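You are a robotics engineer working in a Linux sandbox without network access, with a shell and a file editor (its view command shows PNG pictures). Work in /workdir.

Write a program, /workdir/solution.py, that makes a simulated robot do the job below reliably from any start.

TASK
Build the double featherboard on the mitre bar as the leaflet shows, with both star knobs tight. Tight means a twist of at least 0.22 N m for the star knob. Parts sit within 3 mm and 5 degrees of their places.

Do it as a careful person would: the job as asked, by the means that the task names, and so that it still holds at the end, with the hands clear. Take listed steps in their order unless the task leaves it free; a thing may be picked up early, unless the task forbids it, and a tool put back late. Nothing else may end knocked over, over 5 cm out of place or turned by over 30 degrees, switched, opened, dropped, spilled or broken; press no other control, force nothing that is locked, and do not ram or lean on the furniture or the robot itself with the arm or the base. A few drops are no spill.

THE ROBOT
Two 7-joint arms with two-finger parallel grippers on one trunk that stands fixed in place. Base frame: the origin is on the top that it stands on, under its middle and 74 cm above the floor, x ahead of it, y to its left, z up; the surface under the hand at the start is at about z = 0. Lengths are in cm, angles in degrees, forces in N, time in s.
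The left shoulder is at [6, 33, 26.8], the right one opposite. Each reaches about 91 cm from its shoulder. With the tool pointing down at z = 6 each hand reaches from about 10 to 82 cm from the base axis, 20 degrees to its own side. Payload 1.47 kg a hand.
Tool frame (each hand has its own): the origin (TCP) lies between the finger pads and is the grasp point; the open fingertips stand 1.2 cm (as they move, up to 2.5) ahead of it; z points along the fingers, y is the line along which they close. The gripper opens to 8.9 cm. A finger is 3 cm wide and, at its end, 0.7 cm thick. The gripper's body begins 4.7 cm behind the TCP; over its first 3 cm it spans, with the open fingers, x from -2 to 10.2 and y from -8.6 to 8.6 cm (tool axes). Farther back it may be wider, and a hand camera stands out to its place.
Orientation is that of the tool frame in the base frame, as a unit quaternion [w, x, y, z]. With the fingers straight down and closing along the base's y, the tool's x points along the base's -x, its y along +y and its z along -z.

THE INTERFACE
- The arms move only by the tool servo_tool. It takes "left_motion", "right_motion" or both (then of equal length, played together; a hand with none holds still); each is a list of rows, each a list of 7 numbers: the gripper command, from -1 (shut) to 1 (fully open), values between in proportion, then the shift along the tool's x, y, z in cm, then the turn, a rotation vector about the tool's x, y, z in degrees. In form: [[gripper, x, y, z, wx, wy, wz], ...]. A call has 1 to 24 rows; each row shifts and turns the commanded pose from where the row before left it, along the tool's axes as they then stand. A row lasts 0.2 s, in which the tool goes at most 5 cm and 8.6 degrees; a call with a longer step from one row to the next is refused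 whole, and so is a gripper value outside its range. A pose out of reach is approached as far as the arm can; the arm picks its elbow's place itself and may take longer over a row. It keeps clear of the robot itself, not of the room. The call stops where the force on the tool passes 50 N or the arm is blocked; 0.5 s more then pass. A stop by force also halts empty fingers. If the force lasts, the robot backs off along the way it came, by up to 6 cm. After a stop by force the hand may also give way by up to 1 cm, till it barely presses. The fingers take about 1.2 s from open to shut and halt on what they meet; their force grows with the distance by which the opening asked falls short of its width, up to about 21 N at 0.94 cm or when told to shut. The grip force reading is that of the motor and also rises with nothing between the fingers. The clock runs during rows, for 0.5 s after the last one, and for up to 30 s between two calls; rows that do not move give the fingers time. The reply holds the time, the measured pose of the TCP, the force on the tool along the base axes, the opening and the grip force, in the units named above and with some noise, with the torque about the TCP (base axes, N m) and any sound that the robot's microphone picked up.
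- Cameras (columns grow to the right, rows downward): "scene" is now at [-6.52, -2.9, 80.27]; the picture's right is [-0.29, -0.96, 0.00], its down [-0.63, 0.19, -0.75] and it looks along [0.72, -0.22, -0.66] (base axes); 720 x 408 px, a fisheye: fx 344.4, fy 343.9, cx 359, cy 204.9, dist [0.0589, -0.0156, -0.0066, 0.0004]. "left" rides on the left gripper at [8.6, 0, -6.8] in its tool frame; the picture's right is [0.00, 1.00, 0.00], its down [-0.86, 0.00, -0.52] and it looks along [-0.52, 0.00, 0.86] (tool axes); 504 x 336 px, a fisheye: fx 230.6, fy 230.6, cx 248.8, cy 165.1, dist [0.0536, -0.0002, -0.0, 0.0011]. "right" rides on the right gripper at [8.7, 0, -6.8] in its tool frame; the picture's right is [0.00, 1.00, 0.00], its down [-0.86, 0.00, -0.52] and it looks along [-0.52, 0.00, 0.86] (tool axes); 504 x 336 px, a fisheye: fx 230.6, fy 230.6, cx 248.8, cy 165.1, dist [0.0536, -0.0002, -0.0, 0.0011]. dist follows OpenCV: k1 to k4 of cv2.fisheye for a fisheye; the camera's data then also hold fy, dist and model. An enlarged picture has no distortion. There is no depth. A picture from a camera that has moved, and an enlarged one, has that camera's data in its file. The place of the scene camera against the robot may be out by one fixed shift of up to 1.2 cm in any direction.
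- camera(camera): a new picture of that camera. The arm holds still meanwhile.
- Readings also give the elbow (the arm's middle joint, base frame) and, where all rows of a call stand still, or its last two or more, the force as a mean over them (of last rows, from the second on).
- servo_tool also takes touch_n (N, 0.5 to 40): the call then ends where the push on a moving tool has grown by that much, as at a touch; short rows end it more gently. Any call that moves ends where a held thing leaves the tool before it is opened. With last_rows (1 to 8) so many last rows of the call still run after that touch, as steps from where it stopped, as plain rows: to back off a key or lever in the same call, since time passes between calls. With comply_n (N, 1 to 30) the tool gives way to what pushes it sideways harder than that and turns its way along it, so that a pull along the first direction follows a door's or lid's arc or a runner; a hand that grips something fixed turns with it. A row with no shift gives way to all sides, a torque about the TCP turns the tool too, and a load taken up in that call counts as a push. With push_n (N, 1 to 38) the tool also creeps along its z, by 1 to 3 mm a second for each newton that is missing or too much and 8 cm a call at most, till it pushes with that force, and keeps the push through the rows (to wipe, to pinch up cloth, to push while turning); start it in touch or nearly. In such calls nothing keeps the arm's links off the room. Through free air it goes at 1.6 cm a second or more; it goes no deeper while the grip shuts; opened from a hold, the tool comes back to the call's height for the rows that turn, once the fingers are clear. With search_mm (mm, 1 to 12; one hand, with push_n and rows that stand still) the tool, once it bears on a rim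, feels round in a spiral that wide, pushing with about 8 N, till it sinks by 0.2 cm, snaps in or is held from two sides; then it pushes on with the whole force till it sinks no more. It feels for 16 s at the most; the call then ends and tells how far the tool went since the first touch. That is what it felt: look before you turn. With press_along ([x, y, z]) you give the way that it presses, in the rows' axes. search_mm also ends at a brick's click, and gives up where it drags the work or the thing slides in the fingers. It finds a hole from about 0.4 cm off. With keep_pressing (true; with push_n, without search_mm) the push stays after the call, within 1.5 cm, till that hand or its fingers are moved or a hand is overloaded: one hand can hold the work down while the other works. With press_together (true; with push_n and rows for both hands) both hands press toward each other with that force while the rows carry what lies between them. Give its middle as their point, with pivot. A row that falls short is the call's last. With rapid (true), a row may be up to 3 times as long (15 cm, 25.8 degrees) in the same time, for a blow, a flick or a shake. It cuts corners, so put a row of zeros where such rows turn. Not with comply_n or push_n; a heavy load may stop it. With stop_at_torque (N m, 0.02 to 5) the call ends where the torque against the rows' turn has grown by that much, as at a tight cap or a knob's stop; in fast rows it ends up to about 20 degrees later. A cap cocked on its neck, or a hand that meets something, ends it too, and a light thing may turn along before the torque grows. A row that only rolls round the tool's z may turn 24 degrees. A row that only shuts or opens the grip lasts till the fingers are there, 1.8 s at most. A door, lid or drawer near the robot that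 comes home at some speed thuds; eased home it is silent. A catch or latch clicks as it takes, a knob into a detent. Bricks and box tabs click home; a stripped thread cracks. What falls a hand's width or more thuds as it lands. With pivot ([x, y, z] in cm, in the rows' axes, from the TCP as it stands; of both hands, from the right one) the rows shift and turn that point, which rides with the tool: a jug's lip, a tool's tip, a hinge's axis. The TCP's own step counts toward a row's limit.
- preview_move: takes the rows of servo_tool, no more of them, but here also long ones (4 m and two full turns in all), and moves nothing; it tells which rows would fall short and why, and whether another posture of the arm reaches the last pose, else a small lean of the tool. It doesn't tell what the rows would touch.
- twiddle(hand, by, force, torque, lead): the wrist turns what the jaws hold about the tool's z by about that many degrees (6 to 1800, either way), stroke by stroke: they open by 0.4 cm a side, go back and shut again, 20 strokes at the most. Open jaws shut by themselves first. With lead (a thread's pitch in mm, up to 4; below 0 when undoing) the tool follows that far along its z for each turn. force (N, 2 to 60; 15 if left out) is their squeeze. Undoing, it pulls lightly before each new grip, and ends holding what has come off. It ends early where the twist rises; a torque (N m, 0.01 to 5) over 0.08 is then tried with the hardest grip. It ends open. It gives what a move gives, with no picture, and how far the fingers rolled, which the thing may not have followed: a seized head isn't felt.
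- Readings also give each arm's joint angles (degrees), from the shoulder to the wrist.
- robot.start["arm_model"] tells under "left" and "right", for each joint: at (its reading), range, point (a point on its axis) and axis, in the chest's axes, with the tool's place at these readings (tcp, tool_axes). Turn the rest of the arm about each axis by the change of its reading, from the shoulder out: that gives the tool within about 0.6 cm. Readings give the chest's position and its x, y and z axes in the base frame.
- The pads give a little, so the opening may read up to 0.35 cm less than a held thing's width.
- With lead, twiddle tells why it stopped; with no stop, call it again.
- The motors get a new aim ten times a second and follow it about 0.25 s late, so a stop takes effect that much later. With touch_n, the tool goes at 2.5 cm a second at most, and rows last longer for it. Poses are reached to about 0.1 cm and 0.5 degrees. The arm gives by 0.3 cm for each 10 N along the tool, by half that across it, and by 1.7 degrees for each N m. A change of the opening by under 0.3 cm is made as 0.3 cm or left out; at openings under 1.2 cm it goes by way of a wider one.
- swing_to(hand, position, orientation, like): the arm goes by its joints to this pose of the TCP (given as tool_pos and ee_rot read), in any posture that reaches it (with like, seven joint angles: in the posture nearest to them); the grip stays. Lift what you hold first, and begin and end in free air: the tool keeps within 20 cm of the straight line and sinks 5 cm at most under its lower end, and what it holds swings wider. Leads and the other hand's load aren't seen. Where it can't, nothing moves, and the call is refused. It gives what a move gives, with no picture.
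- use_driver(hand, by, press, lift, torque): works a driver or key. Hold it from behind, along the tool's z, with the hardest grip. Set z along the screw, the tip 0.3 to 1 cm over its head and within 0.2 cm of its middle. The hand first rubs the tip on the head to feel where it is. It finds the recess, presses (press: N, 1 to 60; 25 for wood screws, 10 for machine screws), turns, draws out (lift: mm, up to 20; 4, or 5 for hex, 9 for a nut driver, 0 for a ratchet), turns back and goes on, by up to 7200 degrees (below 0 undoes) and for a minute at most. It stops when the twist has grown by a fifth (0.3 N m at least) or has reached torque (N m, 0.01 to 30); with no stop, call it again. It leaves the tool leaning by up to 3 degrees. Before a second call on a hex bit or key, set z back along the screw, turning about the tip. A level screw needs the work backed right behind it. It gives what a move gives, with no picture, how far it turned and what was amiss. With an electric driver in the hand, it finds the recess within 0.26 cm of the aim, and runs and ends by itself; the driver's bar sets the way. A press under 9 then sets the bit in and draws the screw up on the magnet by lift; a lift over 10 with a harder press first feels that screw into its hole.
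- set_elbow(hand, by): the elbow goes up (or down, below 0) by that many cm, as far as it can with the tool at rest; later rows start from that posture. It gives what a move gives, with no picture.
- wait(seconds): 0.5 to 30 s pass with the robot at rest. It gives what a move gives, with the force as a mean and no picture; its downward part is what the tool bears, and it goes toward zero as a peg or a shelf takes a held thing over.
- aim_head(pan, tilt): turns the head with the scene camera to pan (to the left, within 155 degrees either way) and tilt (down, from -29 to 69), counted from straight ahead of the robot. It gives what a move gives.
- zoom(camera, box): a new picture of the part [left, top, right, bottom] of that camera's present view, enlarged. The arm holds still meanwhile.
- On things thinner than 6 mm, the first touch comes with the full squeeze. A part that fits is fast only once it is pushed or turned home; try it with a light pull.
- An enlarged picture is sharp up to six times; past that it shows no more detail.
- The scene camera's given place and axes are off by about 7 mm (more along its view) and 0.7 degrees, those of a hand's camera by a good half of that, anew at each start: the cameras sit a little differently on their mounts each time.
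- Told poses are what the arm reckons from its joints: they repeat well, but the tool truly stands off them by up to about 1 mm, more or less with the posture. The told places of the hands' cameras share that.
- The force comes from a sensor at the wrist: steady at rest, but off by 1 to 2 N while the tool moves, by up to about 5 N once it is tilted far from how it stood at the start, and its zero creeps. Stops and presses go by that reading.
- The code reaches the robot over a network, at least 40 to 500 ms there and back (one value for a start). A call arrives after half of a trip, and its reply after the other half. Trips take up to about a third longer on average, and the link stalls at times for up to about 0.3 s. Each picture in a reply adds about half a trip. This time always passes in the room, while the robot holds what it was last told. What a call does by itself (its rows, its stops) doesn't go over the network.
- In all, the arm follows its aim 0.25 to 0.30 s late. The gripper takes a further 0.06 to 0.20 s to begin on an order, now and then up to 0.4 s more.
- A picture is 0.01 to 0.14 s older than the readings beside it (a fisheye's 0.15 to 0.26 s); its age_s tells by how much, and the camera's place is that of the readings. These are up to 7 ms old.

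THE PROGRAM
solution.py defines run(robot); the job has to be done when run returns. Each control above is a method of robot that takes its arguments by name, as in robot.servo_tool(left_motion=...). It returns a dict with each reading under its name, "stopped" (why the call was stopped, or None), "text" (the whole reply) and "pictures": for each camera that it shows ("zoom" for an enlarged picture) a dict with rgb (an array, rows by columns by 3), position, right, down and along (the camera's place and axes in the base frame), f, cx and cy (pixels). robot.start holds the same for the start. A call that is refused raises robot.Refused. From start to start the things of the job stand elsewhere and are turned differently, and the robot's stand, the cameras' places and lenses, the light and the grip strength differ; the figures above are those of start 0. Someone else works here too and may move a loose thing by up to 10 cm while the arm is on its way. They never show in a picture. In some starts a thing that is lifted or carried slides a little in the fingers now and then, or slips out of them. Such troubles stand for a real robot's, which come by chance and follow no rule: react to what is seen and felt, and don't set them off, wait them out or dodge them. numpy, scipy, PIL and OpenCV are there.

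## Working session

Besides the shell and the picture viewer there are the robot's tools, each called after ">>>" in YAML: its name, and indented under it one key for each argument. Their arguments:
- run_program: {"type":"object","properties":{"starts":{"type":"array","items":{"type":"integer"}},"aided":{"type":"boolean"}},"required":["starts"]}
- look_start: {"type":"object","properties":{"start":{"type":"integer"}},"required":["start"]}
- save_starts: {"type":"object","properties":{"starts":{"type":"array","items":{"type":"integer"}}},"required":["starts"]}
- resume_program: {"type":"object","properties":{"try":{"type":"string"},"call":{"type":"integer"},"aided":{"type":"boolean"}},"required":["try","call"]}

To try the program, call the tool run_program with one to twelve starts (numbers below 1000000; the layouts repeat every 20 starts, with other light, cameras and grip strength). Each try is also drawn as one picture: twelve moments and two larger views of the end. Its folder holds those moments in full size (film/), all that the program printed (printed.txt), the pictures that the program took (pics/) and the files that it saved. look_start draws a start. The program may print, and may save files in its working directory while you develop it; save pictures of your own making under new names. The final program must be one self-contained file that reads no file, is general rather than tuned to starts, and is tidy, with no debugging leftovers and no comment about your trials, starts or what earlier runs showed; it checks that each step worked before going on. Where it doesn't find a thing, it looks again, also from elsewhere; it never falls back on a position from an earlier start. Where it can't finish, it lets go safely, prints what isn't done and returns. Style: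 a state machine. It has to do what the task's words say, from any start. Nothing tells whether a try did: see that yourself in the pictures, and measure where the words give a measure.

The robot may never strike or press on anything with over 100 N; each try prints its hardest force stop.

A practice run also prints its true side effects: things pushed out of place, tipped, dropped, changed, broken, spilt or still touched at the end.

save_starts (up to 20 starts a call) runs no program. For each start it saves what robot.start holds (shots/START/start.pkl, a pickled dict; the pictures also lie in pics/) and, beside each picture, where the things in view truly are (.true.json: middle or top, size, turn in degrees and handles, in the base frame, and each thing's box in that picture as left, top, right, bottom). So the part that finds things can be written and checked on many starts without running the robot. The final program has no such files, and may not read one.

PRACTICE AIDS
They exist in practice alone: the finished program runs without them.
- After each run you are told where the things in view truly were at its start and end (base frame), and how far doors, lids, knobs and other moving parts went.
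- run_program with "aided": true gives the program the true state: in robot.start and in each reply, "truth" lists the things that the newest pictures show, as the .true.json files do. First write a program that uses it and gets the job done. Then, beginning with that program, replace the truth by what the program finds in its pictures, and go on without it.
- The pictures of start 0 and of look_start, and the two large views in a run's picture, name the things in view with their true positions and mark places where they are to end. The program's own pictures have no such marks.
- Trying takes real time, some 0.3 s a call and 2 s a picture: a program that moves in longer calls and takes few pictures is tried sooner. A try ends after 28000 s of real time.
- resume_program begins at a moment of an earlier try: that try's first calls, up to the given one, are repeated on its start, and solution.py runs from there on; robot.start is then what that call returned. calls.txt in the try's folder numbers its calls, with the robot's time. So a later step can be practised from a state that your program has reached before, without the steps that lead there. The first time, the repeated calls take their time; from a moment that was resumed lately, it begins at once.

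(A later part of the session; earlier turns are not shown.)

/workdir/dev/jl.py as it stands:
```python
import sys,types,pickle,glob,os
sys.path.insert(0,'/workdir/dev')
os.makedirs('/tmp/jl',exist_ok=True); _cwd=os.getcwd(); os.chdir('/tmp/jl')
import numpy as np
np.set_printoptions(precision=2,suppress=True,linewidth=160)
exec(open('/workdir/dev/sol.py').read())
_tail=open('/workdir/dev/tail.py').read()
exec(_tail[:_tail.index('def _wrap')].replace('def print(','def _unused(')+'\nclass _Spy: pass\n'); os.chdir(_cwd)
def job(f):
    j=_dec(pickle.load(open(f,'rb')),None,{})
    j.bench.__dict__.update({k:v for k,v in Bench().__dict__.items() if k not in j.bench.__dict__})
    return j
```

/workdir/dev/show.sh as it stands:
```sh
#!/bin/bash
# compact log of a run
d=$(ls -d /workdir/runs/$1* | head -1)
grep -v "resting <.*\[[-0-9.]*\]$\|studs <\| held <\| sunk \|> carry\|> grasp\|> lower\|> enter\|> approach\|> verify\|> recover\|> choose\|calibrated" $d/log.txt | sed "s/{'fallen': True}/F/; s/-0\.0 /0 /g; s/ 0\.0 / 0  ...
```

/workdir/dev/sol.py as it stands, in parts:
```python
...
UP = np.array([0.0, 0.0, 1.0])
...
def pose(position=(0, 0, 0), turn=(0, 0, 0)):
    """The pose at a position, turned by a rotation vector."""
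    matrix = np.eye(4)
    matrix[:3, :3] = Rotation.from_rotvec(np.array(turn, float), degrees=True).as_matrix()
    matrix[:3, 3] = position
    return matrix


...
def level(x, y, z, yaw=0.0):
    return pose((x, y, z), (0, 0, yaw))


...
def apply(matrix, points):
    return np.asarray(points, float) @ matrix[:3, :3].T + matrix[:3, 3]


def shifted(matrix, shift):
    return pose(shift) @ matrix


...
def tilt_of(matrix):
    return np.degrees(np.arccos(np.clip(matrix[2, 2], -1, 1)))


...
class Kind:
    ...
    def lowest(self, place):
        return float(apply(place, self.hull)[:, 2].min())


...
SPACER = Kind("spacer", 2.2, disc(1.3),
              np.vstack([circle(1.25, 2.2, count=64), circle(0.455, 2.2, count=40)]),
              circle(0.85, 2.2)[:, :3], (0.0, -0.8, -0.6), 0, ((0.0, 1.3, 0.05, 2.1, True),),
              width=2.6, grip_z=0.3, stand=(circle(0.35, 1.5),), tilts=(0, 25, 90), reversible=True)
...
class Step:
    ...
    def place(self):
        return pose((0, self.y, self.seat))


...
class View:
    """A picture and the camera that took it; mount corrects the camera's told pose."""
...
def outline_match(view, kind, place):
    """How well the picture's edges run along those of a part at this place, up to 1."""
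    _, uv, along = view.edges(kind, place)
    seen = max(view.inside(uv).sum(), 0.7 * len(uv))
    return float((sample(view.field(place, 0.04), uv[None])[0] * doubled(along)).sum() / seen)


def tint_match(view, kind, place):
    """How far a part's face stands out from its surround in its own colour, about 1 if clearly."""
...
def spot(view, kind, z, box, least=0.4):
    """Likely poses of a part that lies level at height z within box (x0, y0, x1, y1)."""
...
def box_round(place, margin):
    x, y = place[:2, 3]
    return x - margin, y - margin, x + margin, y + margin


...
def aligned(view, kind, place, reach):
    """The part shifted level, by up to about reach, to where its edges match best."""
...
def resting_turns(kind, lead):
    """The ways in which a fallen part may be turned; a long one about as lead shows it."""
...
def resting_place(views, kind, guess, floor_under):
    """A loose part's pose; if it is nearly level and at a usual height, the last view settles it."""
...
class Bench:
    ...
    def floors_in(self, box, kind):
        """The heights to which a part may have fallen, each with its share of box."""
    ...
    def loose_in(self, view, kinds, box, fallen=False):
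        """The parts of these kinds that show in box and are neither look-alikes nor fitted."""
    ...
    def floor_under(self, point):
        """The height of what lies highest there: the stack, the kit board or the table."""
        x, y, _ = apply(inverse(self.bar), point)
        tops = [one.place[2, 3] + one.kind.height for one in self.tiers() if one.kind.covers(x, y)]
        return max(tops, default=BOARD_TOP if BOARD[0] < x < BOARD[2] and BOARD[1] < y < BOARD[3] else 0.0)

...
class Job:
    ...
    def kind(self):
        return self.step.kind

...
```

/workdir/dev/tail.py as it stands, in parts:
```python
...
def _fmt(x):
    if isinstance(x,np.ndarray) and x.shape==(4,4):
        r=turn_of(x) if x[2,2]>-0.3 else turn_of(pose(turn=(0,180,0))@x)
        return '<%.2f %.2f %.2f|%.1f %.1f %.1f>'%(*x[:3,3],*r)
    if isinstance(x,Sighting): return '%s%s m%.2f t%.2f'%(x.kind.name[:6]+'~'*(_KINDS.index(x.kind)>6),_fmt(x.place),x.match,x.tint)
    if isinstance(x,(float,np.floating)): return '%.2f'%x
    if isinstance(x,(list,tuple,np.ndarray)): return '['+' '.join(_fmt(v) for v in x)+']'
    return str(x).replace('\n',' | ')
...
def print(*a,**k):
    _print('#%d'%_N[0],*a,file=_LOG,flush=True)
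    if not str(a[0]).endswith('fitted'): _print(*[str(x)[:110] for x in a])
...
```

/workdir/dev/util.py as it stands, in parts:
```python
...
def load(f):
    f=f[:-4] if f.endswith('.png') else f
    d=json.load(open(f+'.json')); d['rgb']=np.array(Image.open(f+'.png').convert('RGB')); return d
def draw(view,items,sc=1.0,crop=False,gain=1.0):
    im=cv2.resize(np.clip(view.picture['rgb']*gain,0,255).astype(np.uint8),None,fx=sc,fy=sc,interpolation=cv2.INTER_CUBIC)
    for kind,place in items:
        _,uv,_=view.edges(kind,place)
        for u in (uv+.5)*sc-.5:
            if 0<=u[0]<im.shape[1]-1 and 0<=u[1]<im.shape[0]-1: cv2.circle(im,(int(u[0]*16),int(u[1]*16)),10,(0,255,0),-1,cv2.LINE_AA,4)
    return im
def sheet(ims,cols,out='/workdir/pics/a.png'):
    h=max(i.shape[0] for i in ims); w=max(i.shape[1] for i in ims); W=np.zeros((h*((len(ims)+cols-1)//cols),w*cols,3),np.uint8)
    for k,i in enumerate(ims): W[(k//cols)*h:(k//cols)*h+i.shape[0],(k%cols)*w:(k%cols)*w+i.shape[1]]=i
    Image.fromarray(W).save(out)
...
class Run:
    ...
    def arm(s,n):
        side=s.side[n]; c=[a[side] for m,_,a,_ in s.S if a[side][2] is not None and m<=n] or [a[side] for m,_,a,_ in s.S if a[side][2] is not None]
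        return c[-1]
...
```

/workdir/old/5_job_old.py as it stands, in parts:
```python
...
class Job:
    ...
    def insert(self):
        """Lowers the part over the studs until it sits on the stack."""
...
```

```bash
cd /workdir && grep -v " resting \| studs \| held \| sunk " runs/071_start8800/log.txt | awk '/DROP/{f=1} f' | cut -c1-250 | head -130
```

```text
  #105 DROP 5.72 [('spacer', [28.7, 2.1, 5.7], -158.0, 90), ('spacer', [31.5, 28.0, 3.1], -90.0, 0)]
#105 the spacer slipped in the fingers or out of them
#105 > recover 
#107 > verify 
  #113 verify <0.01 0.02 0.00|0.0 0.0 -0.0> 0.04 absent: [0.00]
#113 > choose spacer
#119 > approach 
  #122 loose  []
  #122 loose {'fallen': True} []
  #123 loose  []
  #123 loose {'fallen': True} []
#123 the spacer is no longer where it was
#123 > survey 
  #128 loose  [clamp <40.40 2.10 2.77|0.0 0.0 -0.0> m0.95 t1.15 star k<29.49 -17.89 1.98|0.0 0.0 -0.1> m0.85 t1.18 star k<29.47 -25.35 1.98|0.0 0.0 -0.3> m0.84 t1.20 maple <40.38 -21.81 1.97|0.0 0.0 -3.1> m0.94 t1.27]
  #128 loose  [spacer<31.47 28.08 1.98|0.0 0.0 0.0> m0.94 t0.98 thick <25.05 22.06 3.19|0.0 0.0 0.0> m0.88 t1.07 thick <25.01 28.01 3.20|0.0 0.0 0.0> m0.83 t0.93 clamp <40.40 2.04 2.77|0.0 0.0 -0.0> m0.86 t1.17]
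  #128 loose {'fallen': True} []
  #128 loose {'fallen': True} [spacer<31.49 28.10 2.00|0.0 0.0 0.0> m0.93 t1.19]
#128 > choose spacer
#132 > approach 
  #136 loose  [spacer<31.47 28.35 1.96|0.0 0.0 0.0> m0.85 t0.81]
  #136 loose {'fallen': True} [spacer<31.47 28.35 1.96|0.0 0.0 0.0> m0.85 t0.81]
#141 > grasp 
#145 > carry 
#150 > enter 
#154 > lower 
#156 > verify 
  #163 verify <0.14 0.14 -0.01|0.0 0.0 -0.0> 0.68 absent: [0.00]
#163 spacer fitted
#164 > choose spacer
#164 > search 
  #169 loose {'fallen': True} []
  #173 loose {'fallen': True} []
  #176 loose {'fallen': True} [spacer<25.70 21.67 2.00|0.0 0.0 -0.0> m0.58 t0.61]
#176 > choose spacer
#176 > approach 
  #179 loose  []
  #179 loose {'fallen': True} []
  #180 loose  []
  #180 loose {'fallen': True} []
#180 the spacer is no longer where it was
#180 > survey 
  #185 loose  [clamp <40.40 2.10 2.77|0.0 0.0 -0.1> m0.95 t1.15 star k<29.50 -17.88 1.98|0.0 0.0 -0.3> m0.85 t1.17 star k<29.46 -25.35 1.98|0.0 0.0 -0.3> m0.84 t1.20 maple <40.38 -21.81 1.97|0.0 0.0 -3.0> m0.94 t1.25]
  #185 loose  [thick <25.04 22.02 3.19|0.0 0.0 0.0> m0.88 t1.07 thick <25.01 28.01 3.20|0.0 0.0 0.0> m0.84 t0.92 clamp <40.40 2.04 2.77|0.0 0.0 0.1> m0.86 t1.18]
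  #185 loose {'fallen': True} []
  #185 loose {'fallen': True} []
#185 > choose spacer
#185 > search 
  #188 loose {'fallen': True} []
  #192 loose {'fallen': True} []
  #195 loose {'fallen': True} [spacer<29.91 2.91 5.48|116.4 18.2 -118.9> m0.73 t0.85]
#195 > choose spacer
#200 > approach 
  #204 loose  []
  #204 loose {'fallen': True} []
  #205 loose  []
  #205 loose {'fallen': True} []
#205 the spacer is no longer where it was
#205 > survey 
  #210 loose  [clamp <40.40 2.10 2.77|0.0 0.0 -0.0> m0.95 t1.15 star k<29.49 -17.88 1.98|0.0 0.0 -0.7> m0.85 t1.17 maple <40.38 -21.81 1.97|0.0 0.0 -3.0> m0.94 t1.26 star k<29.46 -25.35 1.98|0.0 0.0 -0.1> m0.83 t1.20]
  #210 loose  [thick <25.05 22.04 3.19|0.0 0.0 0.0> m0.87 t1.06 thick <25.00 28.00 3.20|0.0 0.0 0.0> m0.85 t0.94 clamp <40.40 2.04 2.77|0.0 0.0 0.0> m0.86 t1.18]
  #210 loose {'fallen': True} []
  #210 loose {'fallen': True} []
#210 > choose spacer
#210 > search 
  #213 loose {'fallen': True} []
  #217 loose {'fallen': True} []
  #220 loose {'fallen': True} []
  #223 loose {'fallen': True} []
  #227 loose {'fallen': True} []
  #230 loose {'fallen': True} []
  #233 loose {'fallen': True} []
#233 no loose spacer is in sight
#233 > recover 
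#233 > survey 
  #238 loose  [clamp <40.40 2.10 2.77|0.0 0.0 -0.1> m0.95 t1.15 star k<29.50 -17.88 1.98|0.0 0.0 -0.7> m0.85 t1.18 maple <40.38 -21.81 1.97|0.0 0.0 -3.0> m0.94 t1.27 star k<29.46 -25.36 1.98|0.0 0.0 0.0> m0.83 t1.20]
  #238 loose  [thick <25.05 22.05 3.19|0.0 0.0 0.0> m0.88 t1.10 thick <25.02 28.01 3.20|0.0 0.0 0.0> m0.84 t0.93 clamp <40.40 2.04 2.77|0.0 0.0 0.0> m0.86 t1.18]
  #238 loose {'fallen': True} []
  #238 loose {'fallen': True} []
#238 > choose spacer
#238 > search 
  #241 loose {'fallen': True} []
  #245 loose {'fallen': True} []
  #248 loose {'fallen': True} [spacer<25.79 21.96 2.00|0.0 0.0 -0.0> m0.60 t0.53]
#248 > choose spacer
#252 > approach 
  #256 loose  []
  #256 loose {'fallen': True} []
  #257 loose  []
  #257 loose {'fallen': True} []
#257 the spacer is no longer where it was
#257 > survey 
  #262 loose  [clamp <40.40 2.10 2.77|0.0 0.0 -0.0> m0.95 t1.15 star k<29.50 -17.88 1.98|0.0 0.0 -0.4> m0.85 t1.17 maple <40.39 -21.81 1.97|0.0 0.0 -3.0> m0.94 t1.25 star k<29.46 -25.35 1.98|0.0 0.0 -0.3> m0.84 t1.19]
  #262 loose  [thick <25.05 22.05 3.19|0.0 0.0 0.0> m0.88 t1.09 thick <25.01 28.02 3.20|0.0 0.0 0.0> m0.84 t0.90 clamp <40.40 2.04 2.77|0.0 0.0 0.0> m0.86 t1.18]
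  #262 loose {'fallen': True} []
  #262 loose {'fallen': True} []
#262 > choose spacer
#262 > search 
  #265 loose {'fallen': True} []
  #269 loose {'fallen': True} []
  #272 loose {'fallen': True} []
  #275 loose {'fallen': True} []
  #279 loose {'fallen': True} []
#279 no loose spacer is in sight
#279 > recover 
#279 > survey 
  #284 loose  [clamp <40.40 2.10 2.77|0.0 0.0 -0.0> m0.95 t1.15 star k<29.50 -17.88 1.97|0.0 0.0 -0.4> m0.85 t1.17 star k<29.47 -25.35 1.98|0.0 0.0 -0.4> m0.84 t1.21 maple <40.38 -21.81 1.97|0.0 0.0 -3.0> m0.94 t1.28]
  #284 loose  [thick <25.05 22.05 3.19|0.0 0.0 0.0> m0.87 t1.07 thick <25.01 28.03 3.20|0.0 0.0 0.0> m0.84 t0.92 clamp <40.40 2.04 2.77|0.0 0.0 0.1> m0.86 t1.18]
  #284 loose {'fallen': True} []
  #284 loose {'fallen': True} []
#284 > choose spacer
#284 > search 
  #287 loose {'fallen': True} []
  #291 loose {'fallen': True} []
  #294 loose {'fallen': True} []
  #297 loose {'fallen': True} [spacer<27.90 4.38 4.53|0.0 0.0 -0.0> m0.61 t1.35]
#297 > choose spacer
#302 > approach 
  #306 loose  []
  #306 loose {'fallen': True} [spacer<29.04 1.15 5.84|-83.5 58.0 84.4> m0.84 t0.59]
#306 the spacer has moved
#306 > choose spacer
  #306 grasp_for <28.25 3.27 7.32|12.1 -17.5 68.9> 4.20
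#306 > approach 
  #306 grasp_for <28.25 3.27 7.32|12.1 -17.5 68.9> 4.20
  #309 loose  []
  #309 loose {'fallen': True} []
  #310 loose  []
  #310 loose {'fallen': True} [spacer<27.86 3.93 4.53|0.0 0.0 0.0> m0.68 t1.42]
#310 the spacer has moved
#310 > choose spacer
```

```bash
cd /workdir && dev/show.sh 071_start8814 200 | awk '/DROP 0/{f=1} f' | head -60; grep -A1 -E "^(113|122|123|169|204|306|309|310) zoom" runs/071_start8800/trace.txt | grep -o "^[0-9]* zoom.*\|('spacer[^)]*)" | tr '\n' ' '; python3 - <<'E'
import sys; sys.path.insert(0,'/workdir/dev')
from util import *
r=Run('071_start8800')
sheet([cv2.resize(load(r.file[n])['rgb'],(400,400)) for n in (113,122,123,169,204,306,309,310)],4)
E
```

```text
  #321 DROP 0.48 [('thick ', [28.0, -16.5, 10.2], -146.0, 90), ('thick ', [25.0, 13.0, 3.3], -90.0, 0)]
#321 the thick washer slipped in the fingers or out of them
  #329 verify <-0.01 -0.03 0.01|0 0 0.0> 0.35 absent: [0.00]
  #339 loose  []
  #339 loose F []
  #340 loose  []
  #340 loose F []
#340 the thick washer is no longer where it was
#340 > survey 
  #345 loose  [star k<29.59 -33.10 1.97|0 0 -0.1> m0.82 t1.06 star k<29.62 -40.65 1.97|0 0 -0.5> m0.77 t0.90]
  #345 loose  [thick <25.04 13.21 3.20|0 0 0.0> m0.90 t1.11]
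  #345 loose F []
  #345 loose F [thick <25.04 13.21 3.20|0 0 0.0> m0.90 t1.11]
  #353 loose  [thick <24.99 13.08 3.09|0 0 0.0> m0.94 t1.22]
  #353 loose F [thick <24.99 13.08 3.09|0 0 0.0> m0.94 t1.22]
  #358 resting <24.98 13.01 3.20|0 0 -0.0> [0.93 0.91]
  #358 resting <24.99 13.22 2.72|1.0 -0.1 0.0> [0.95 0.67]
#371 > miss 
#372 > sight_stud 
#378 > miss 
#383 > miss 
#388 > miss 
#393 > miss 
#398 > miss 
#403 > miss 
#408 > miss 
#413 > miss 
#418 > miss 
  #431 verify <-0.14 0.49 0.02|0 0 -0.0> 0.62 absent: [0.00]
#431 thick washer fitted
#432 > search 
  #437 loose F []
  #441 loose F []
  #444 loose F []
  #447 loose F []
  #451 loose F []
  #454 loose F []
  #457 loose F []
#457 no loose thick washer is in sight
#457 > survey 
  #462 loose  [star k<29.60 -33.10 1.97|0 0 -0.4> m0.82 t1.05 star k<29.61 -40.66 1.97|0 0 -0.2> m0.77 t0.88]
  #462 loose  []
  #462 loose F []
  #462 loose F []
#462 > search 
  #465 loose F []
  #469 loose F []
  #472 loose F []
  #475 loose F []
  #479 loose F []
  #482 loose F []
  #485 loose F []
#485 no loose thick washer is in sight
#485 > survey 
  #490 loose  [star k<29.60 -33.10 1.97|0 0 -0.4> m0.81 t1.05 star k<29.61 -40.66 1.97|0 0 -0.0> m0.78 t0.88]
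  #490 loose  []
  #490 loose F []
  #490 loose F []
#490 > search 
  #493 loose F []
113 zoom {'camera': 'left', 'box': [215, 62, 273, 120]} ('spacer', [28.7, 2.1, 5.7], -158.0, 90) ('spacer', [31.5, 28.0, 3.1], -90.0, 0) 122 zoom {'camera': 'right', 'box': [204, 84, 284, 163]} ('spacer', [28.7, 2.1, 5.7], -158.0, 90) ('spacer', [31.5, 28.0, 3.1], -90.0, 0) 123 zoom {'camera': 'right', 'box': [106, 0, 383, 255]} ('spacer', [28.7, 2.1, 5.7], -158.0, 90) ('spacer', [31.5, 28.0, 3.1], -90.0, 0) 169 zoom {'camera': 'right', 'box': [117, 0, 374, 200]} ('spacer', [28.7, 2.2, 5.7], -158.0, 90) ('spacer', [28.6, -2.4, 5.6], -90.0, 0) 204 zoom {'camera': 'right', 'box': [209, 77, 281, 149]} ('spacer', [28.7, 2.2, 5.7], -158.0, 90) ('spacer', [28.6, -2.4, 5.6], -90.0, 0) 306 zoom {'camera': 'right', 'box': [207, 86, 280, 160]} ('spacer', [28.7, 2.2, 5.7], -158.0, 90) ('spacer', [28.6, -2.4, 5.6], -90.0, 0) 309 zoom {'camera': 'right', 'box': [203, 57, 285, 135]} ('spacer', [28.7, 2.2, 5.7], -158.0, 90) ('spacer', [28.6, -2.4, 5.6], -90.0, 0) 310 zoom {'camera': 'right', 'box': [89, 0, 368, 264]} ('spacer', [28.7, 2.2, 5.7], -158.0, 90) ('spacer', [28.6, -2.4, 5.6], -90.0, 0) 
```

View /workdir/pics/a.png

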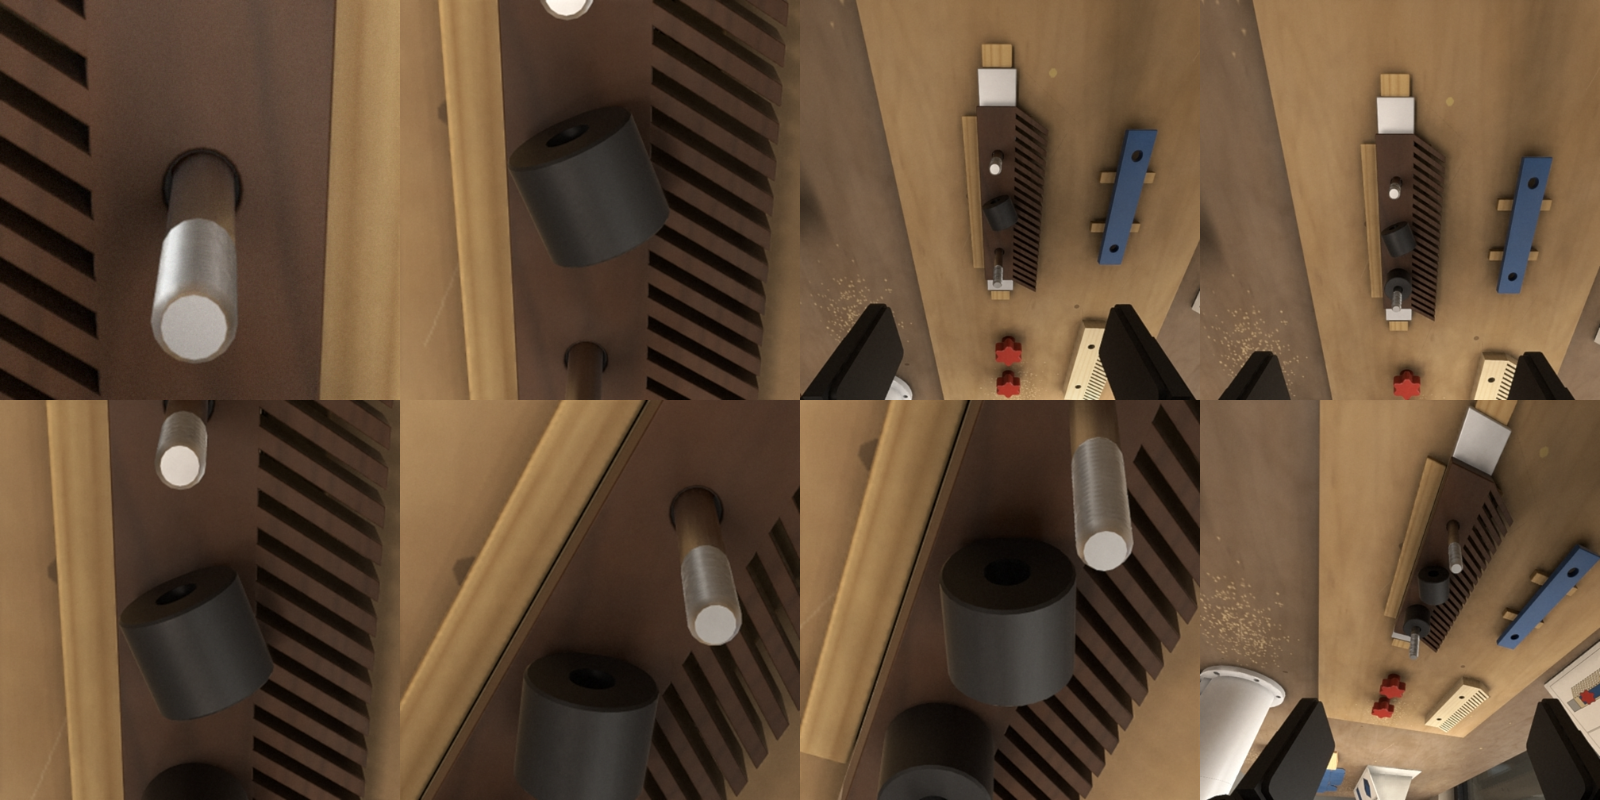

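```bash
cd /workdir && cat > dev/t_8800.py <<'E'
exec(open('/workdir/dev/jl.py').read())
import util,time
r=util.Run('071_start8800')
j=job('/workdir/runs/071_start8800/job_113.pkl'); b=j.bench
for n in (122,123,169,204,205,306,309,310):
    v=View(util.load(r.file[n]),r.arm(n)[0])
    box=box_round(level(28.7,2.1,0),1.5 if n in(122,204,306,309) else 12)
    print(n)
    for h,share in b.floors_in(box,SPACER):
        L=spot(v,SPACER,h,share,least=0.3)
        print('   ',round(h,2),[(_fmt(l[:2,3]),round(tint_match(v,SPACER,l),2)) for l in L])
    t=time.time(); print('  ->',_fmt(b.loose_in(v,[SPACER],box,fallen=True)),round(time.time()-t,1))
E
python3 dev/t_8800.py; grep -A1 -E "^(329|339|340|372|431) zoom" runs/071_start8814/trace.txt | grep -o "^[0-9]* zoom.*\|('thick[^)]*)" | tr '\n' ' '; python3 - <<'E'
import sys; sys.path.insert(0,'/workdir/dev')
from util import *
r=Run('071_start8814')
print(sorted(n for n in r.file if 320<n<440))
ns=[n for n in sorted(r.file) if 320<n<440]
ns=[329,339,340]+[n for n in ns if 365<n<378][:2]+ns[-3:]
sheet([cv2.resize(load(r.file[n])['rgb'],(400,400)) for n in ns],4); print(ns)
E
```

```text
122
    2.0 [('[28.30 1.70]', 0.24), ('[28.00 3.40]', 0.3)]
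    2.8 [('[28.40 2.00]', 0.23), ('[28.10 3.60]', 0.33)]
    2.93 [('[28.40 2.00]', 0.25), ('[28.10 3.60]', 0.33)]
    4.53 [('[28.60 2.60]', 0.21)]
  -> [] 0.2
123
    2.0 [('[38.00 -0.00]', 0.64), ('[38.00 4.70]', 0.77), ('[28.30 13.10]', 0.22), ('[28.30 1.70]', 0.26)]
    2.8 [('[28.43 2.00]', 0.2), ('[31.33 0.80]', 0.51), ('[28.33 13.00]', 0.22), ('[31.23 7.90]', 0.47)]
    2.93 [('[28.38 2.02]', 0.25), ('[28.18 3.72]', 0.29), ('[28.38 5.72]', 0.01), ('[28.28 8.72]', 0.53)]
    4.53 [('[30.98 -3.68]', 1.31), ('[30.98 6.82]', 0.3), ('[31.08 1.12]', 0.35), ('[28.48 6.12]', 0.06)]
  -> [] 1.5
169
    2.0 [('[38.00 -0.10]', 0.53), ('[38.10 4.60]', 0.71), ('[28.30 -1.90]', 0.4), ('[28.20 1.80]', 0.23)]
    2.8 [('[28.63 -2.30]', 0.84), ('[28.33 2.00]', 0.22), ('[28.43 5.90]', -0.0), ('[31.23 1.00]', 0.45)]
    2.93 [('[28.68 -2.28]', 0.81), ('[28.28 2.02]', 0.23), ('[28.38 5.92]', -0.01), ('[28.68 -0.98]', 0.32)]
    4.53 [('[28.68 -1.48]', 0.85), ('[28.48 6.12]', -0.0), ('[31.18 2.42]', 0.45), ('[28.28 2.42]', 0.07)]
  -> [] 2.1
204
    2.0 [('[28.10 3.40]', 0.26), ('[28.20 1.70]', 0.22), ('[29.30 2.20]', 0.7)]
    2.8 [('[28.40 2.00]', 0.14), ('[28.20 3.60]', 0.26)]
    2.93 [('[28.40 2.00]', 0.17), ('[28.10 3.60]', 0.28)]
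    4.53 [('[28.60 2.60]', 0.14), ('[30.20 3.00]', 0.29)]
  -> [] 0.5
205
    2.0 [('[38.00 -0.00]', 0.6), ('[38.10 4.70]', 0.74), ('[28.30 -2.00]', 0.46), ('[28.20 1.70]', 0.25)]
    2.8 [('[28.43 -1.60]', 0.46), ('[28.33 1.90]', 0.14), ('[31.23 1.00]', 0.49), ('[31.43 -4.90]', 0.99)]
    2.93 [('[28.58 -2.28]', 0.93), ('[28.38 2.02]', 0.15), ('[28.58 -1.08]', 0.54), ('[28.08 3.62]', 0.3)]
    4.53 [('[28.58 -1.48]', 0.92), ('[28.58 2.62]', 0.14), ('[30.98 -3.48]', 1.0), ('[31.18 1.72]', 0.7)]
  -> [] 2.6
306
    2.0 [('[28.60 2.50]', 0.74), ('[28.70 3.60]', 0.24)]
    2.8 [('[28.50 2.80]', 0.76), ('[27.70 3.60]', 0.45), ('[27.50 0.70]', 0.5), ('[30.20 3.10]', 0.76)]
    2.93 [('[28.40 2.90]', 0.75), ('[27.40 0.70]', 0.47)]
    4.53 [('[28.10 3.60]', 0.7), ('[27.90 2.50]', 0.07), ('[30.20 3.20]', 0.21), ('[29.00 2.90]', 0.2)]
  -> [spacer<29.10 1.11 5.83|-83.1 57.9 84.4> m0.83 t0.70] 2.1
309
    2.0 [('[28.60 2.30]', 1.15), ('[28.50 3.40]', 0.63), ('[27.80 1.50]', 0.28)]
    2.8 [('[28.50 2.80]', 1.2), ('[27.70 2.00]', 0.28), ('[27.70 3.60]', 1.22)]
    2.93 [('[28.40 2.90]', 1.33), ('[27.90 1.90]', 0.38)]
    4.53 [('[28.10 3.60]', 1.3), ('[27.70 0.80]', 0.45), ('[30.20 2.60]', -0.02)]
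  -> [] 1.7
310
    2.0 [('[28.60 2.30]', 1.19), ('[37.60 5.00]', 0.78), ('[37.60 0.40]', 0.72), ('[28.40 -2.50]', 1.02)]
    2.8 [('[28.43 2.80]', 1.2), ('[28.13 -1.60]', 0.82), ('[31.13 -4.60]', 0.94), ('[31.03 2.30]', 0.48)]
    2.93 [('[28.38 2.92]', 1.28), ('[28.08 -1.48]', 0.84), ('[27.88 9.52]', 0.48), ('[27.78 4.02]', 0.96)]
    4.53 [('[27.98 3.92]', 1.36), ('[27.78 -0.18]', 0.86), ('[30.48 -3.08]', 1.1), ('[30.48 0.32]', 0.32)]
  -> [spacer<27.96 3.85 4.53|0.0 0.0 0.0> m0.68 t1.36 spacer<28.64 -2.48 4.53|0.0 0.0 -0.0> m0.57 t0.86] 3.4
329 zoom {'camera': 'left', 'box': [213, 79, 278, 141]} ('thick washer', [28.0, -16.5, 10.2], -146.0, 90) ('thick washer', [25.0, 13.0, 3.3], -90.0, 0) 339 zoom {'camera': 'right', 'box': [204, 108, 284, 180]} ('thick washer', [28.0, -16.5, 10.2], -146.0, 90) ('thick washer', [25.0, 13.0, 3.3], -90.0, 0) 340 zoom {'camera': 'right', 'box': [93, 0, 365, 315]} ('thick washer', [28.0, -16.5, 10.2], -146.0, 90) ('thick washer', [25.0, 13.0, 3.3], -90.0, 0) 431 zoom {'camera': 'left', 'box': [212, 78, 277, 140]} ('thick washer', [28.4, -17.6, 9.3], -69.0, 0) ('thick washer', [28.4, -17.6, 9.6], -91.0, 0) [328, 329, 335, 339, 340, 344, 345, 349, 353, 358, 362, 369, 375, 376, 381, 386, 391, 396, 401, 406, 411, 416, 421, 431, 432, 437]
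[329, 339, 340, 369, 375, 431, 432, 437]
```

View /workdir/pics/a.png

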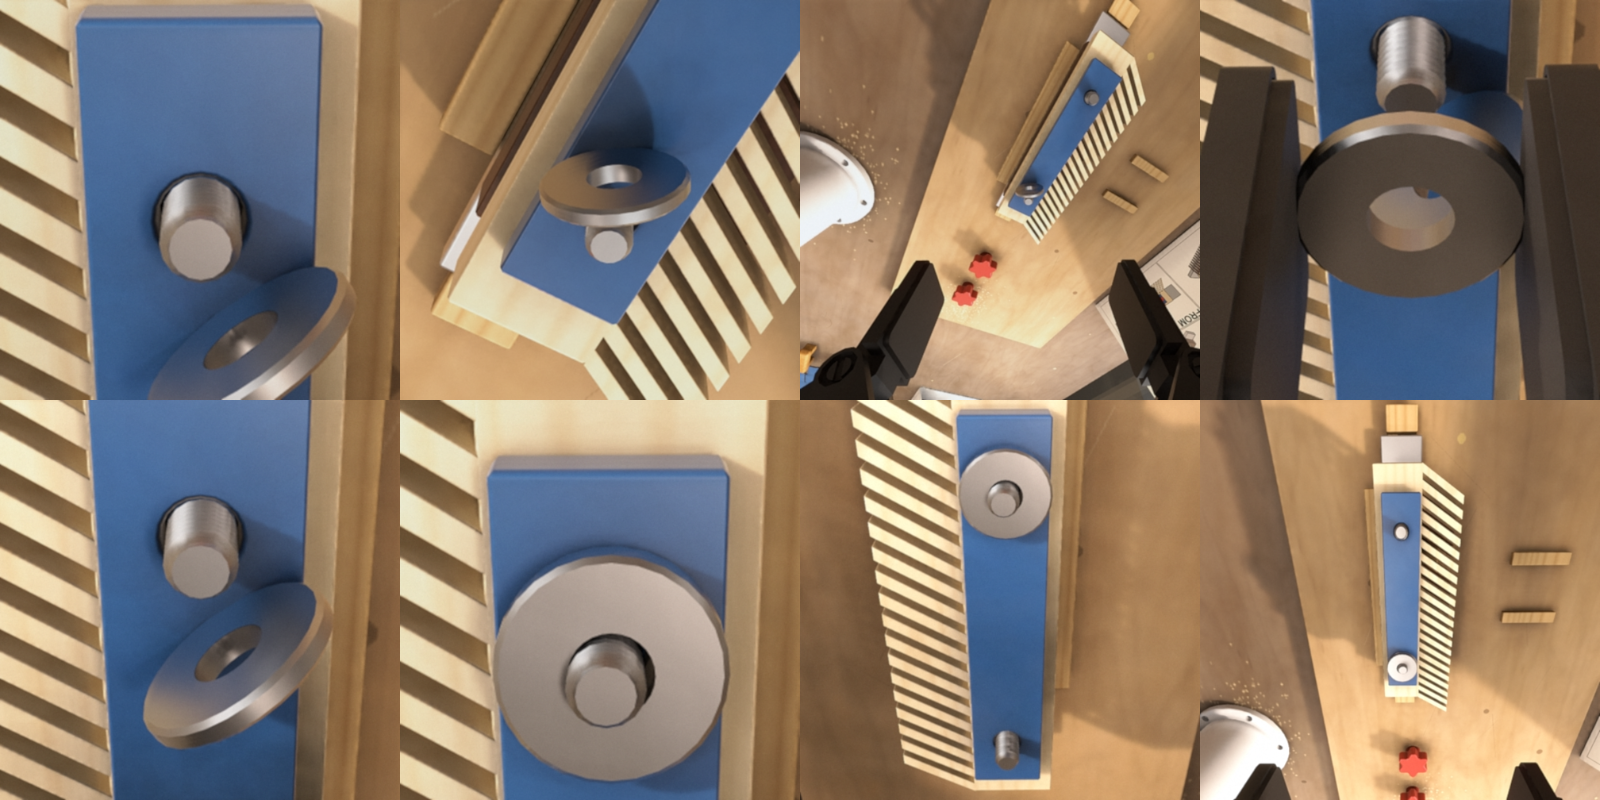

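```bash
cd /workdir && cat > dev/t_8800b.py <<'E'
exec(open('/workdir/dev/jl.py').read())
import util,time
r=util.Run('071_start8800')
j=job('/workdir/runs/071_start8800/job_113.pkl'); b=j.bench
ims=[]
for n in (122,123,169,204,205,306,309,310):
    v=View(util.load(r.file[n]),r.arm(n)[0])
    best=[]
    for turn in resting_turns(SPACER,np.eye(4)):
        if abs(tilt_of(turn)-90)>1: continue
        g=aligned(v,SPACER,shifted(turn,np.array([28.7,2.2,5.83])-apply(turn,SPACER.middle)),0.5)
        p=resting_place([v],SPACER,g.place,b.floor_under); best.append((outline_match(v,SPACER,p),g.match,_fmt(apply(p,SPACER.middle)),_fmt(p[:3,2]),p))
    best.sort(key=lambda x:-x[0]); print(n,[_fmt(list(x[:4])) for x in best[:3]])
    ims.append(cv2.resize(util.draw(v,[(SPACER,best[0][4])],gain=1.5),(400,400)))
util.sheet(ims,4)
E
python3 dev/t_8800b.py; dev/show.sh 071_start8834 200 | awk '/DROP 8/{f=1} f' | head -24; ls runs/071_start8834/job_*|tail -20|tr '\n' ' '
```

```text
122 ['[0.81 0.41 [28.74 1.99 5.58] [0.38 -0.92 0.01]]', '[0.81 0.43 [28.74 2.00 5.59] [0.38 -0.93 0.00]]', '[0.78 0.45 [28.75 2.03 5.68] [-0.35 0.93 0.02]]']
123 ['[0.67 0.59 [28.76 2.01 5.51] [-0.36 0.93 0.01]]', '[0.66 0.62 [28.77 2.02 5.57] [0.38 -0.93 0.03]]', '[0.66 0.45 [28.77 2.05 5.64] [0.40 -0.92 0.01]]']
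169 ['[0.64 0.55 [28.74 2.10 5.60] [0.37 -0.93 -0.02]]', '[0.63 0.55 [28.77 2.06 5.66] [-0.36 0.93 0.01]]', '[0.63 0.49 [28.76 2.09 5.71] [0.40 -0.92 0.01]]']
204 ['[0.81 0.43 [28.73 1.99 5.59] [0.38 -0.92 0.01]]', '[0.81 0.42 [28.74 1.99 5.59] [0.38 -0.92 0.01]]', '[0.79 0.47 [28.73 2.03 5.64] [-0.37 0.93 -0.00]]']
205 ['[0.73 0.65 [28.75 2.02 5.55] [-0.36 0.93 0.00]]', '[0.70 0.55 [28.75 2.12 5.79] [-0.41 0.91 0.00]]', '[0.64 0.58 [28.73 2.14 5.69] [0.38 -0.92 -0.03]]']
306 ['[0.83 0.48 [28.72 2.15 5.88] [-0.35 0.94 0.00]]', '[0.82 0.43 [28.76 2.10 5.72] [-0.38 0.92 -0.01]]', '[0.78 0.32 [28.72 2.17 5.86] [0.38 -0.92 -0.01]]']
309 ['[0.82 0.52 [28.76 2.09 5.78] [-0.38 0.93 -0.01]]', '[0.81 0.55 [28.76 2.08 5.76] [-0.35 0.94 0.02]]', '[0.77 0.50 [28.73 2.17 5.87] [0.38 -0.93 -0.01]]']
310 ['[0.80 0.74 [28.72 2.07 5.73] [-0.34 0.94 0.00]]', '[0.74 0.72 [28.80 2.20 5.89] [-0.43 0.90 -0.02]]', '[0.67 0.67 [28.67 2.26 5.99] [0.35 -0.94 0.02]]']
  #383 DROP 8.23 [('star k', [30.5, -13.3, 10.1], -75.0, 90), ('star k', [29.5, -40.5, 3.4], -90.0, 0)]
#383 the star knob slipped in the fingers or out of them
  #390 verify <-0.11 0.09 0.49|0 0 28.9> 0.12 absent: [0.00]
  #394 loose  []
  #394 loose F []
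  #395 loose  []
  #395 loose F []
#395 the star knob is no longer where it was
#395 > survey 
  #400 loose  [star k<29.54 -40.65 1.97|0 0 -0.6> m0.83 t1.30]
  #400 loose  []
  #400 loose F [star k<29.54 -40.65 1.97|0 0 -0.6> m0.83 t1.30 star k<29.23 -13.64 9.99|-11.7 88.6 12.3> m0.72 t1.31]
  #400 loose F [star k<29.17 -13.60 10.09|-11.1 88.5 11.8> m0.76 t1.38]
  #403 loose  [star k<29.53 -40.50 2.01|0 0 -0.1> m0.93 t1.06]
  #403 loose F [star k<29.53 -40.51 2.00|0 0 -0.1> m0.93 t1.03]
  #408 resting <29.49 -40.55 2.00|0 0 -0.1> [0.87 0.89]
#421 > start_thread 
#427 > tighten 
  #432 tight 1773.00
  #440 verify <-0.06 -0.15 0.05|0 0 3.5> 0.83 absent: [0.00]
#440 star knob fitted
  #445 loose  []
  #445 loose F [star k<29.42 -13.67 10.06|-9.5 88.8 9.4> m0.72 t1.15]
#445 > push_out 
runs/071_start8834/job_355.pkl runs/071_start8834/job_390.pkl runs/071_start8834/job_400.pkl runs/071_start8834/job_441.pkl runs/071_start8834/job_450.pkl runs/071_start8834/job_458.pkl runs/071_start8834/job_466.pkl runs/071_start8834/job_47.pkl runs/071_start8834/job_474.pkl runs/071_start8834/job_482.pkl runs/071_start8834/job_490.pkl runs/071_start8834/job_498.pkl runs/071_start8834/job_506.pkl runs/071_start8834/job_514.pkl runs/071_start8834/job_522.pkl runs/071_start8834/job_530.pkl runs/071_start8834/job_538.pkl runs/071_start8834/job_546.pkl runs/071_start8834/job_555.pkl runs/071_start8834/job_83.pkl 
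```

```bash
cd /workdir && cat > dev/t_8800c.py <<'E'
exec(open('/workdir/dev/jl.py').read())
import util,time
r=util.Run('071_start8800')
j=job('/workdir/runs/071_start8800/job_113.pkl'); b=j.bench; kind=SPACER
for n in (122,204,309):
    view=View(util.load(r.file[n]),r.arm(n)[0]); eye=view.pose[:3,3]
    box=box_round(level(28.7,2.1,0),1.5)
    for height,share in b.floors_in(box,SPACER):
        if height<4: continue
        for lead in spot(view,kind,height,share,least=0.3):
            ray = apply(lead, kind.middle + kind.height / 2 * UP) - eye
            G=[]
            for turn in resting_turns(kind, lead):
                z = min(b.floor_under(eye + ray), height) - kind.lowest(turn)
                middle = eye + ray * (z + apply(turn, kind.middle)[2] - eye[2]) / ray[2]
                g=aligned(view, kind, shifted(turn, middle - apply(turn, kind.middle)), 1.2); G.append((g,middle))
            G.sort(key=lambda g:-g[0].match)
            print(n,_fmt(lead[:2,3]))
            for g,m in G[:6]:
                p=resting_place([view],kind,g.place,b.floor_under)
                print('    ',_fmt([m,g.middle,g.place[:3,2],g.match,'->',apply(p,kind.middle),p[:3,2],outline_match(view,kind,p)]))
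E
python3 dev/t_8800c.py
```

```text
122 [28.60 2.60]
     [[28.56 2.28 5.79] [28.66 2.07 5.79] [-0.26 0.97 0.00] 0.42 -> [28.75 2.02 5.66] [-0.36 0.93 0.03] 0.78]
     [[28.56 2.28 5.79] [28.76 2.07 5.79] [0.26 -0.97 0.00] 0.41 -> [28.74 2.00 5.59] [0.38 -0.93 0.00] 0.81]
     [[28.56 2.28 5.79] [28.86 1.97 5.79] [-0.97 -0.26 0.00] 0.40 -> [28.89 1.97 5.75] [-0.96 -0.29 -0.04] 0.40]
     [[28.56 2.28 5.79] [28.76 2.07 5.79] [-0.50 0.87 0.00] 0.38 -> [28.73 2.04 5.69] [-0.39 0.92 -0.00] 0.76]
     [[28.56 2.28 5.79] [28.46 2.07 5.79] [-0.00 -1.00 0.00] 0.36 -> [28.41 2.00 5.80] [-0.00 -1.00 0.01] 0.39]
     [[28.56 2.28 5.79] [28.76 2.07 5.79] [0.50 -0.87 0.00] 0.36 -> [28.74 1.99 5.58] [0.38 -0.92 0.01] 0.82]
204 [28.60 2.60]
     [[28.58 2.27 5.79] [28.67 2.07 5.79] [-0.26 0.97 0.00] 0.44 -> [28.73 2.03 5.64] [-0.38 0.93 -0.00] 0.79]
     [[28.58 2.27 5.79] [28.78 2.17 5.79] [-0.50 0.87 0.00] 0.42 -> [28.73 2.07 5.78] [-0.40 0.91 0.01] 0.74]
     [[28.58 2.27 5.79] [28.67 2.07 5.79] [0.26 -0.97 0.00] 0.41 -> [28.73 1.99 5.59] [0.38 -0.92 0.01] 0.81]
     [[28.58 2.27 5.79] [28.77 2.07 5.79] [-0.87 -0.50 0.00] 0.38 -> [28.74 2.09 5.77] [-0.88 -0.47 0.02] 0.34]
     [[28.58 2.27 5.79] [28.37 2.07 5.79] [-0.00 -1.00 0.00] 0.37 -> [28.36 2.00 5.56] [-0.00 -1.00 -0.04] 0.39]
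     [[28.58 2.27 5.79] [28.27 1.44 5.79] [-1.00 0.00 0.00] 0.37 -> [28.19 1.54 5.88] [-1.00 0.00 0.09] 0.44]
204 [30.20 3.00]
     [[30.24 2.69 5.79] [31.17 1.67 5.79] [-0.00 -1.00 0.00] 0.46 -> [31.09 1.64 5.66] [-0.00 -1.00 -0.02] 0.40]
     [[30.24 2.69 5.79] [31.37 1.46 5.79] [-0.26 -0.97 0.00] 0.44 -> [31.32 1.45 5.94] [-0.27 -0.96 0.04] 0.43]
     [[30.24 2.69 5.79] [30.44 2.69 5.79] [0.50 0.87 0.00] 0.38 -> [30.46 2.60 5.67] [0.50 0.86 -0.09] 0.38]
     [[30.24 2.69 5.79] [31.27 1.46 5.79] [0.26 0.97 0.00] 0.37 -> [31.30 1.44 5.85] [0.27 0.96 0.02] 0.36]
     [[30.24 2.69 5.79] [29.17 1.56 5.79] [0.87 0.50 0.00] 0.35 -> [29.17 1.49 5.68] [0.92 0.38 -0.10] 0.48]
     [[30.23 2.78 6.06] [31.36 1.55 6.06] [-0.11 0.41 0.91] 0.35 -> [31.39 1.49 5.94] [-0.13 0.43 0.89] 0.31]
309 [28.10 3.60]
     [[28.24 3.20 6.06] [27.82 4.36 6.06] [0.21 -0.37 0.91] 0.67 -> [27.83 4.18 5.96] [0.20 -0.43 0.88] 0.57]
     [[28.24 3.20 6.06] [27.91 4.39 6.06] [0.11 -0.41 0.91] 0.63 -> [27.91 4.39 6.19] [0.07 -0.44 0.90] 0.57]
     [[28.29 3.04 5.79] [27.91 4.09 5.79] [0.50 -0.87 0.00] 0.55 -> [28.02 3.82 5.49] [0.45 -0.89 0.04] 0.59]
     [[28.24 3.20 6.06] [27.76 4.21 6.06] [0.30 -0.30 0.91] 0.55 -> [27.85 4.16 5.94] [0.29 -0.34 0.89] 0.52]
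     [[28.32 2.94 5.63] [28.07 3.93 5.63] [0.00 0.00 1.00] 0.55 -> [28.00 3.85 5.63] [0.00 0.00 1.00] 0.47]
     [[28.29 3.04 5.79] [28.27 3.99 5.79] [0.87 0.50 0.00] 0.55 -> [28.19 3.91 5.81] [0.90 0.44 0.00] 0.67]
309 [27.70 0.80]
     [[27.87 0.08 5.79] [27.65 0.79 5.79] [-1.00 0.00 0.00] 0.46 -> [27.78 0.66 5.76] [-0.99 0.00 -0.11] 0.67]
     [[27.87 0.08 5.79] [28.19 0.07 5.79] [-0.00 -1.00 0.00] 0.36 -> [27.98 0.09 5.72] [0.00 -1.00 -0.00] 0.35]
     [[27.87 0.08 5.79] [28.09 0.03 5.79] [-0.26 -0.97 0.00] 0.36 -> [28.16 0.08 5.66] [-0.24 -0.97 -0.07] 0.33]
     [[27.82 0.29 6.06] [27.90 -1.00 6.06] [-0.11 0.41 0.91] 0.34 -> [27.95 -0.93 6.00] [-0.10 0.41 0.91] 0.32]
     [[27.87 0.08 5.79] [28.14 -0.47 5.79] [-0.97 -0.26 0.00] 0.34 -> [28.08 -0.35 5.76] [-0.97 -0.26 0.01] 0.30]
     [[27.90 -0.04 5.63] [28.02 -0.78 5.63] [0.00 0.00 1.00] 0.31 -> [28.03 -0.80 5.63] [0.00 0.00 1.00] 0.27]
309 [30.20 2.60]
     [[30.51 1.98 5.79] [30.24 0.86 5.79] [0.87 -0.50 0.00] 0.52 -> [30.33 0.92 5.72] [0.86 -0.52 -0.00] 0.45]
     [[30.51 1.98 5.79] [30.47 1.33 5.79] [0.97 -0.26 0.00] 0.46 -> [30.47 1.32 5.61] [0.95 -0.29 -0.06] 0.38]
     [[30.51 1.98 5.79] [30.10 0.42 5.79] [0.71 -0.71 0.00] 0.45 -> [30.20 0.38 5.78] [0.70 -0.72 0.01] 0.30]
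     [[30.51 1.98 5.79] [30.46 2.35 5.79] [1.00 0.00 0.00] 0.44 -> [30.51 2.27 5.78] [1.00 -0.02 0.00] 0.36]
     [[30.51 1.98 5.79] [30.28 1.51 5.79] [0.50 0.87 0.00] 0.40 -> [30.25 1.59 5.89] [0.50 0.86 0.03] 0.35]
     [[30.42 2.16 6.06] [30.57 1.58 6.06] [-0.37 -0.21 0.91] 0.39 -> [30.45 1.70 6.33] [-0.34 -0.16 0.93] 0.29]
```

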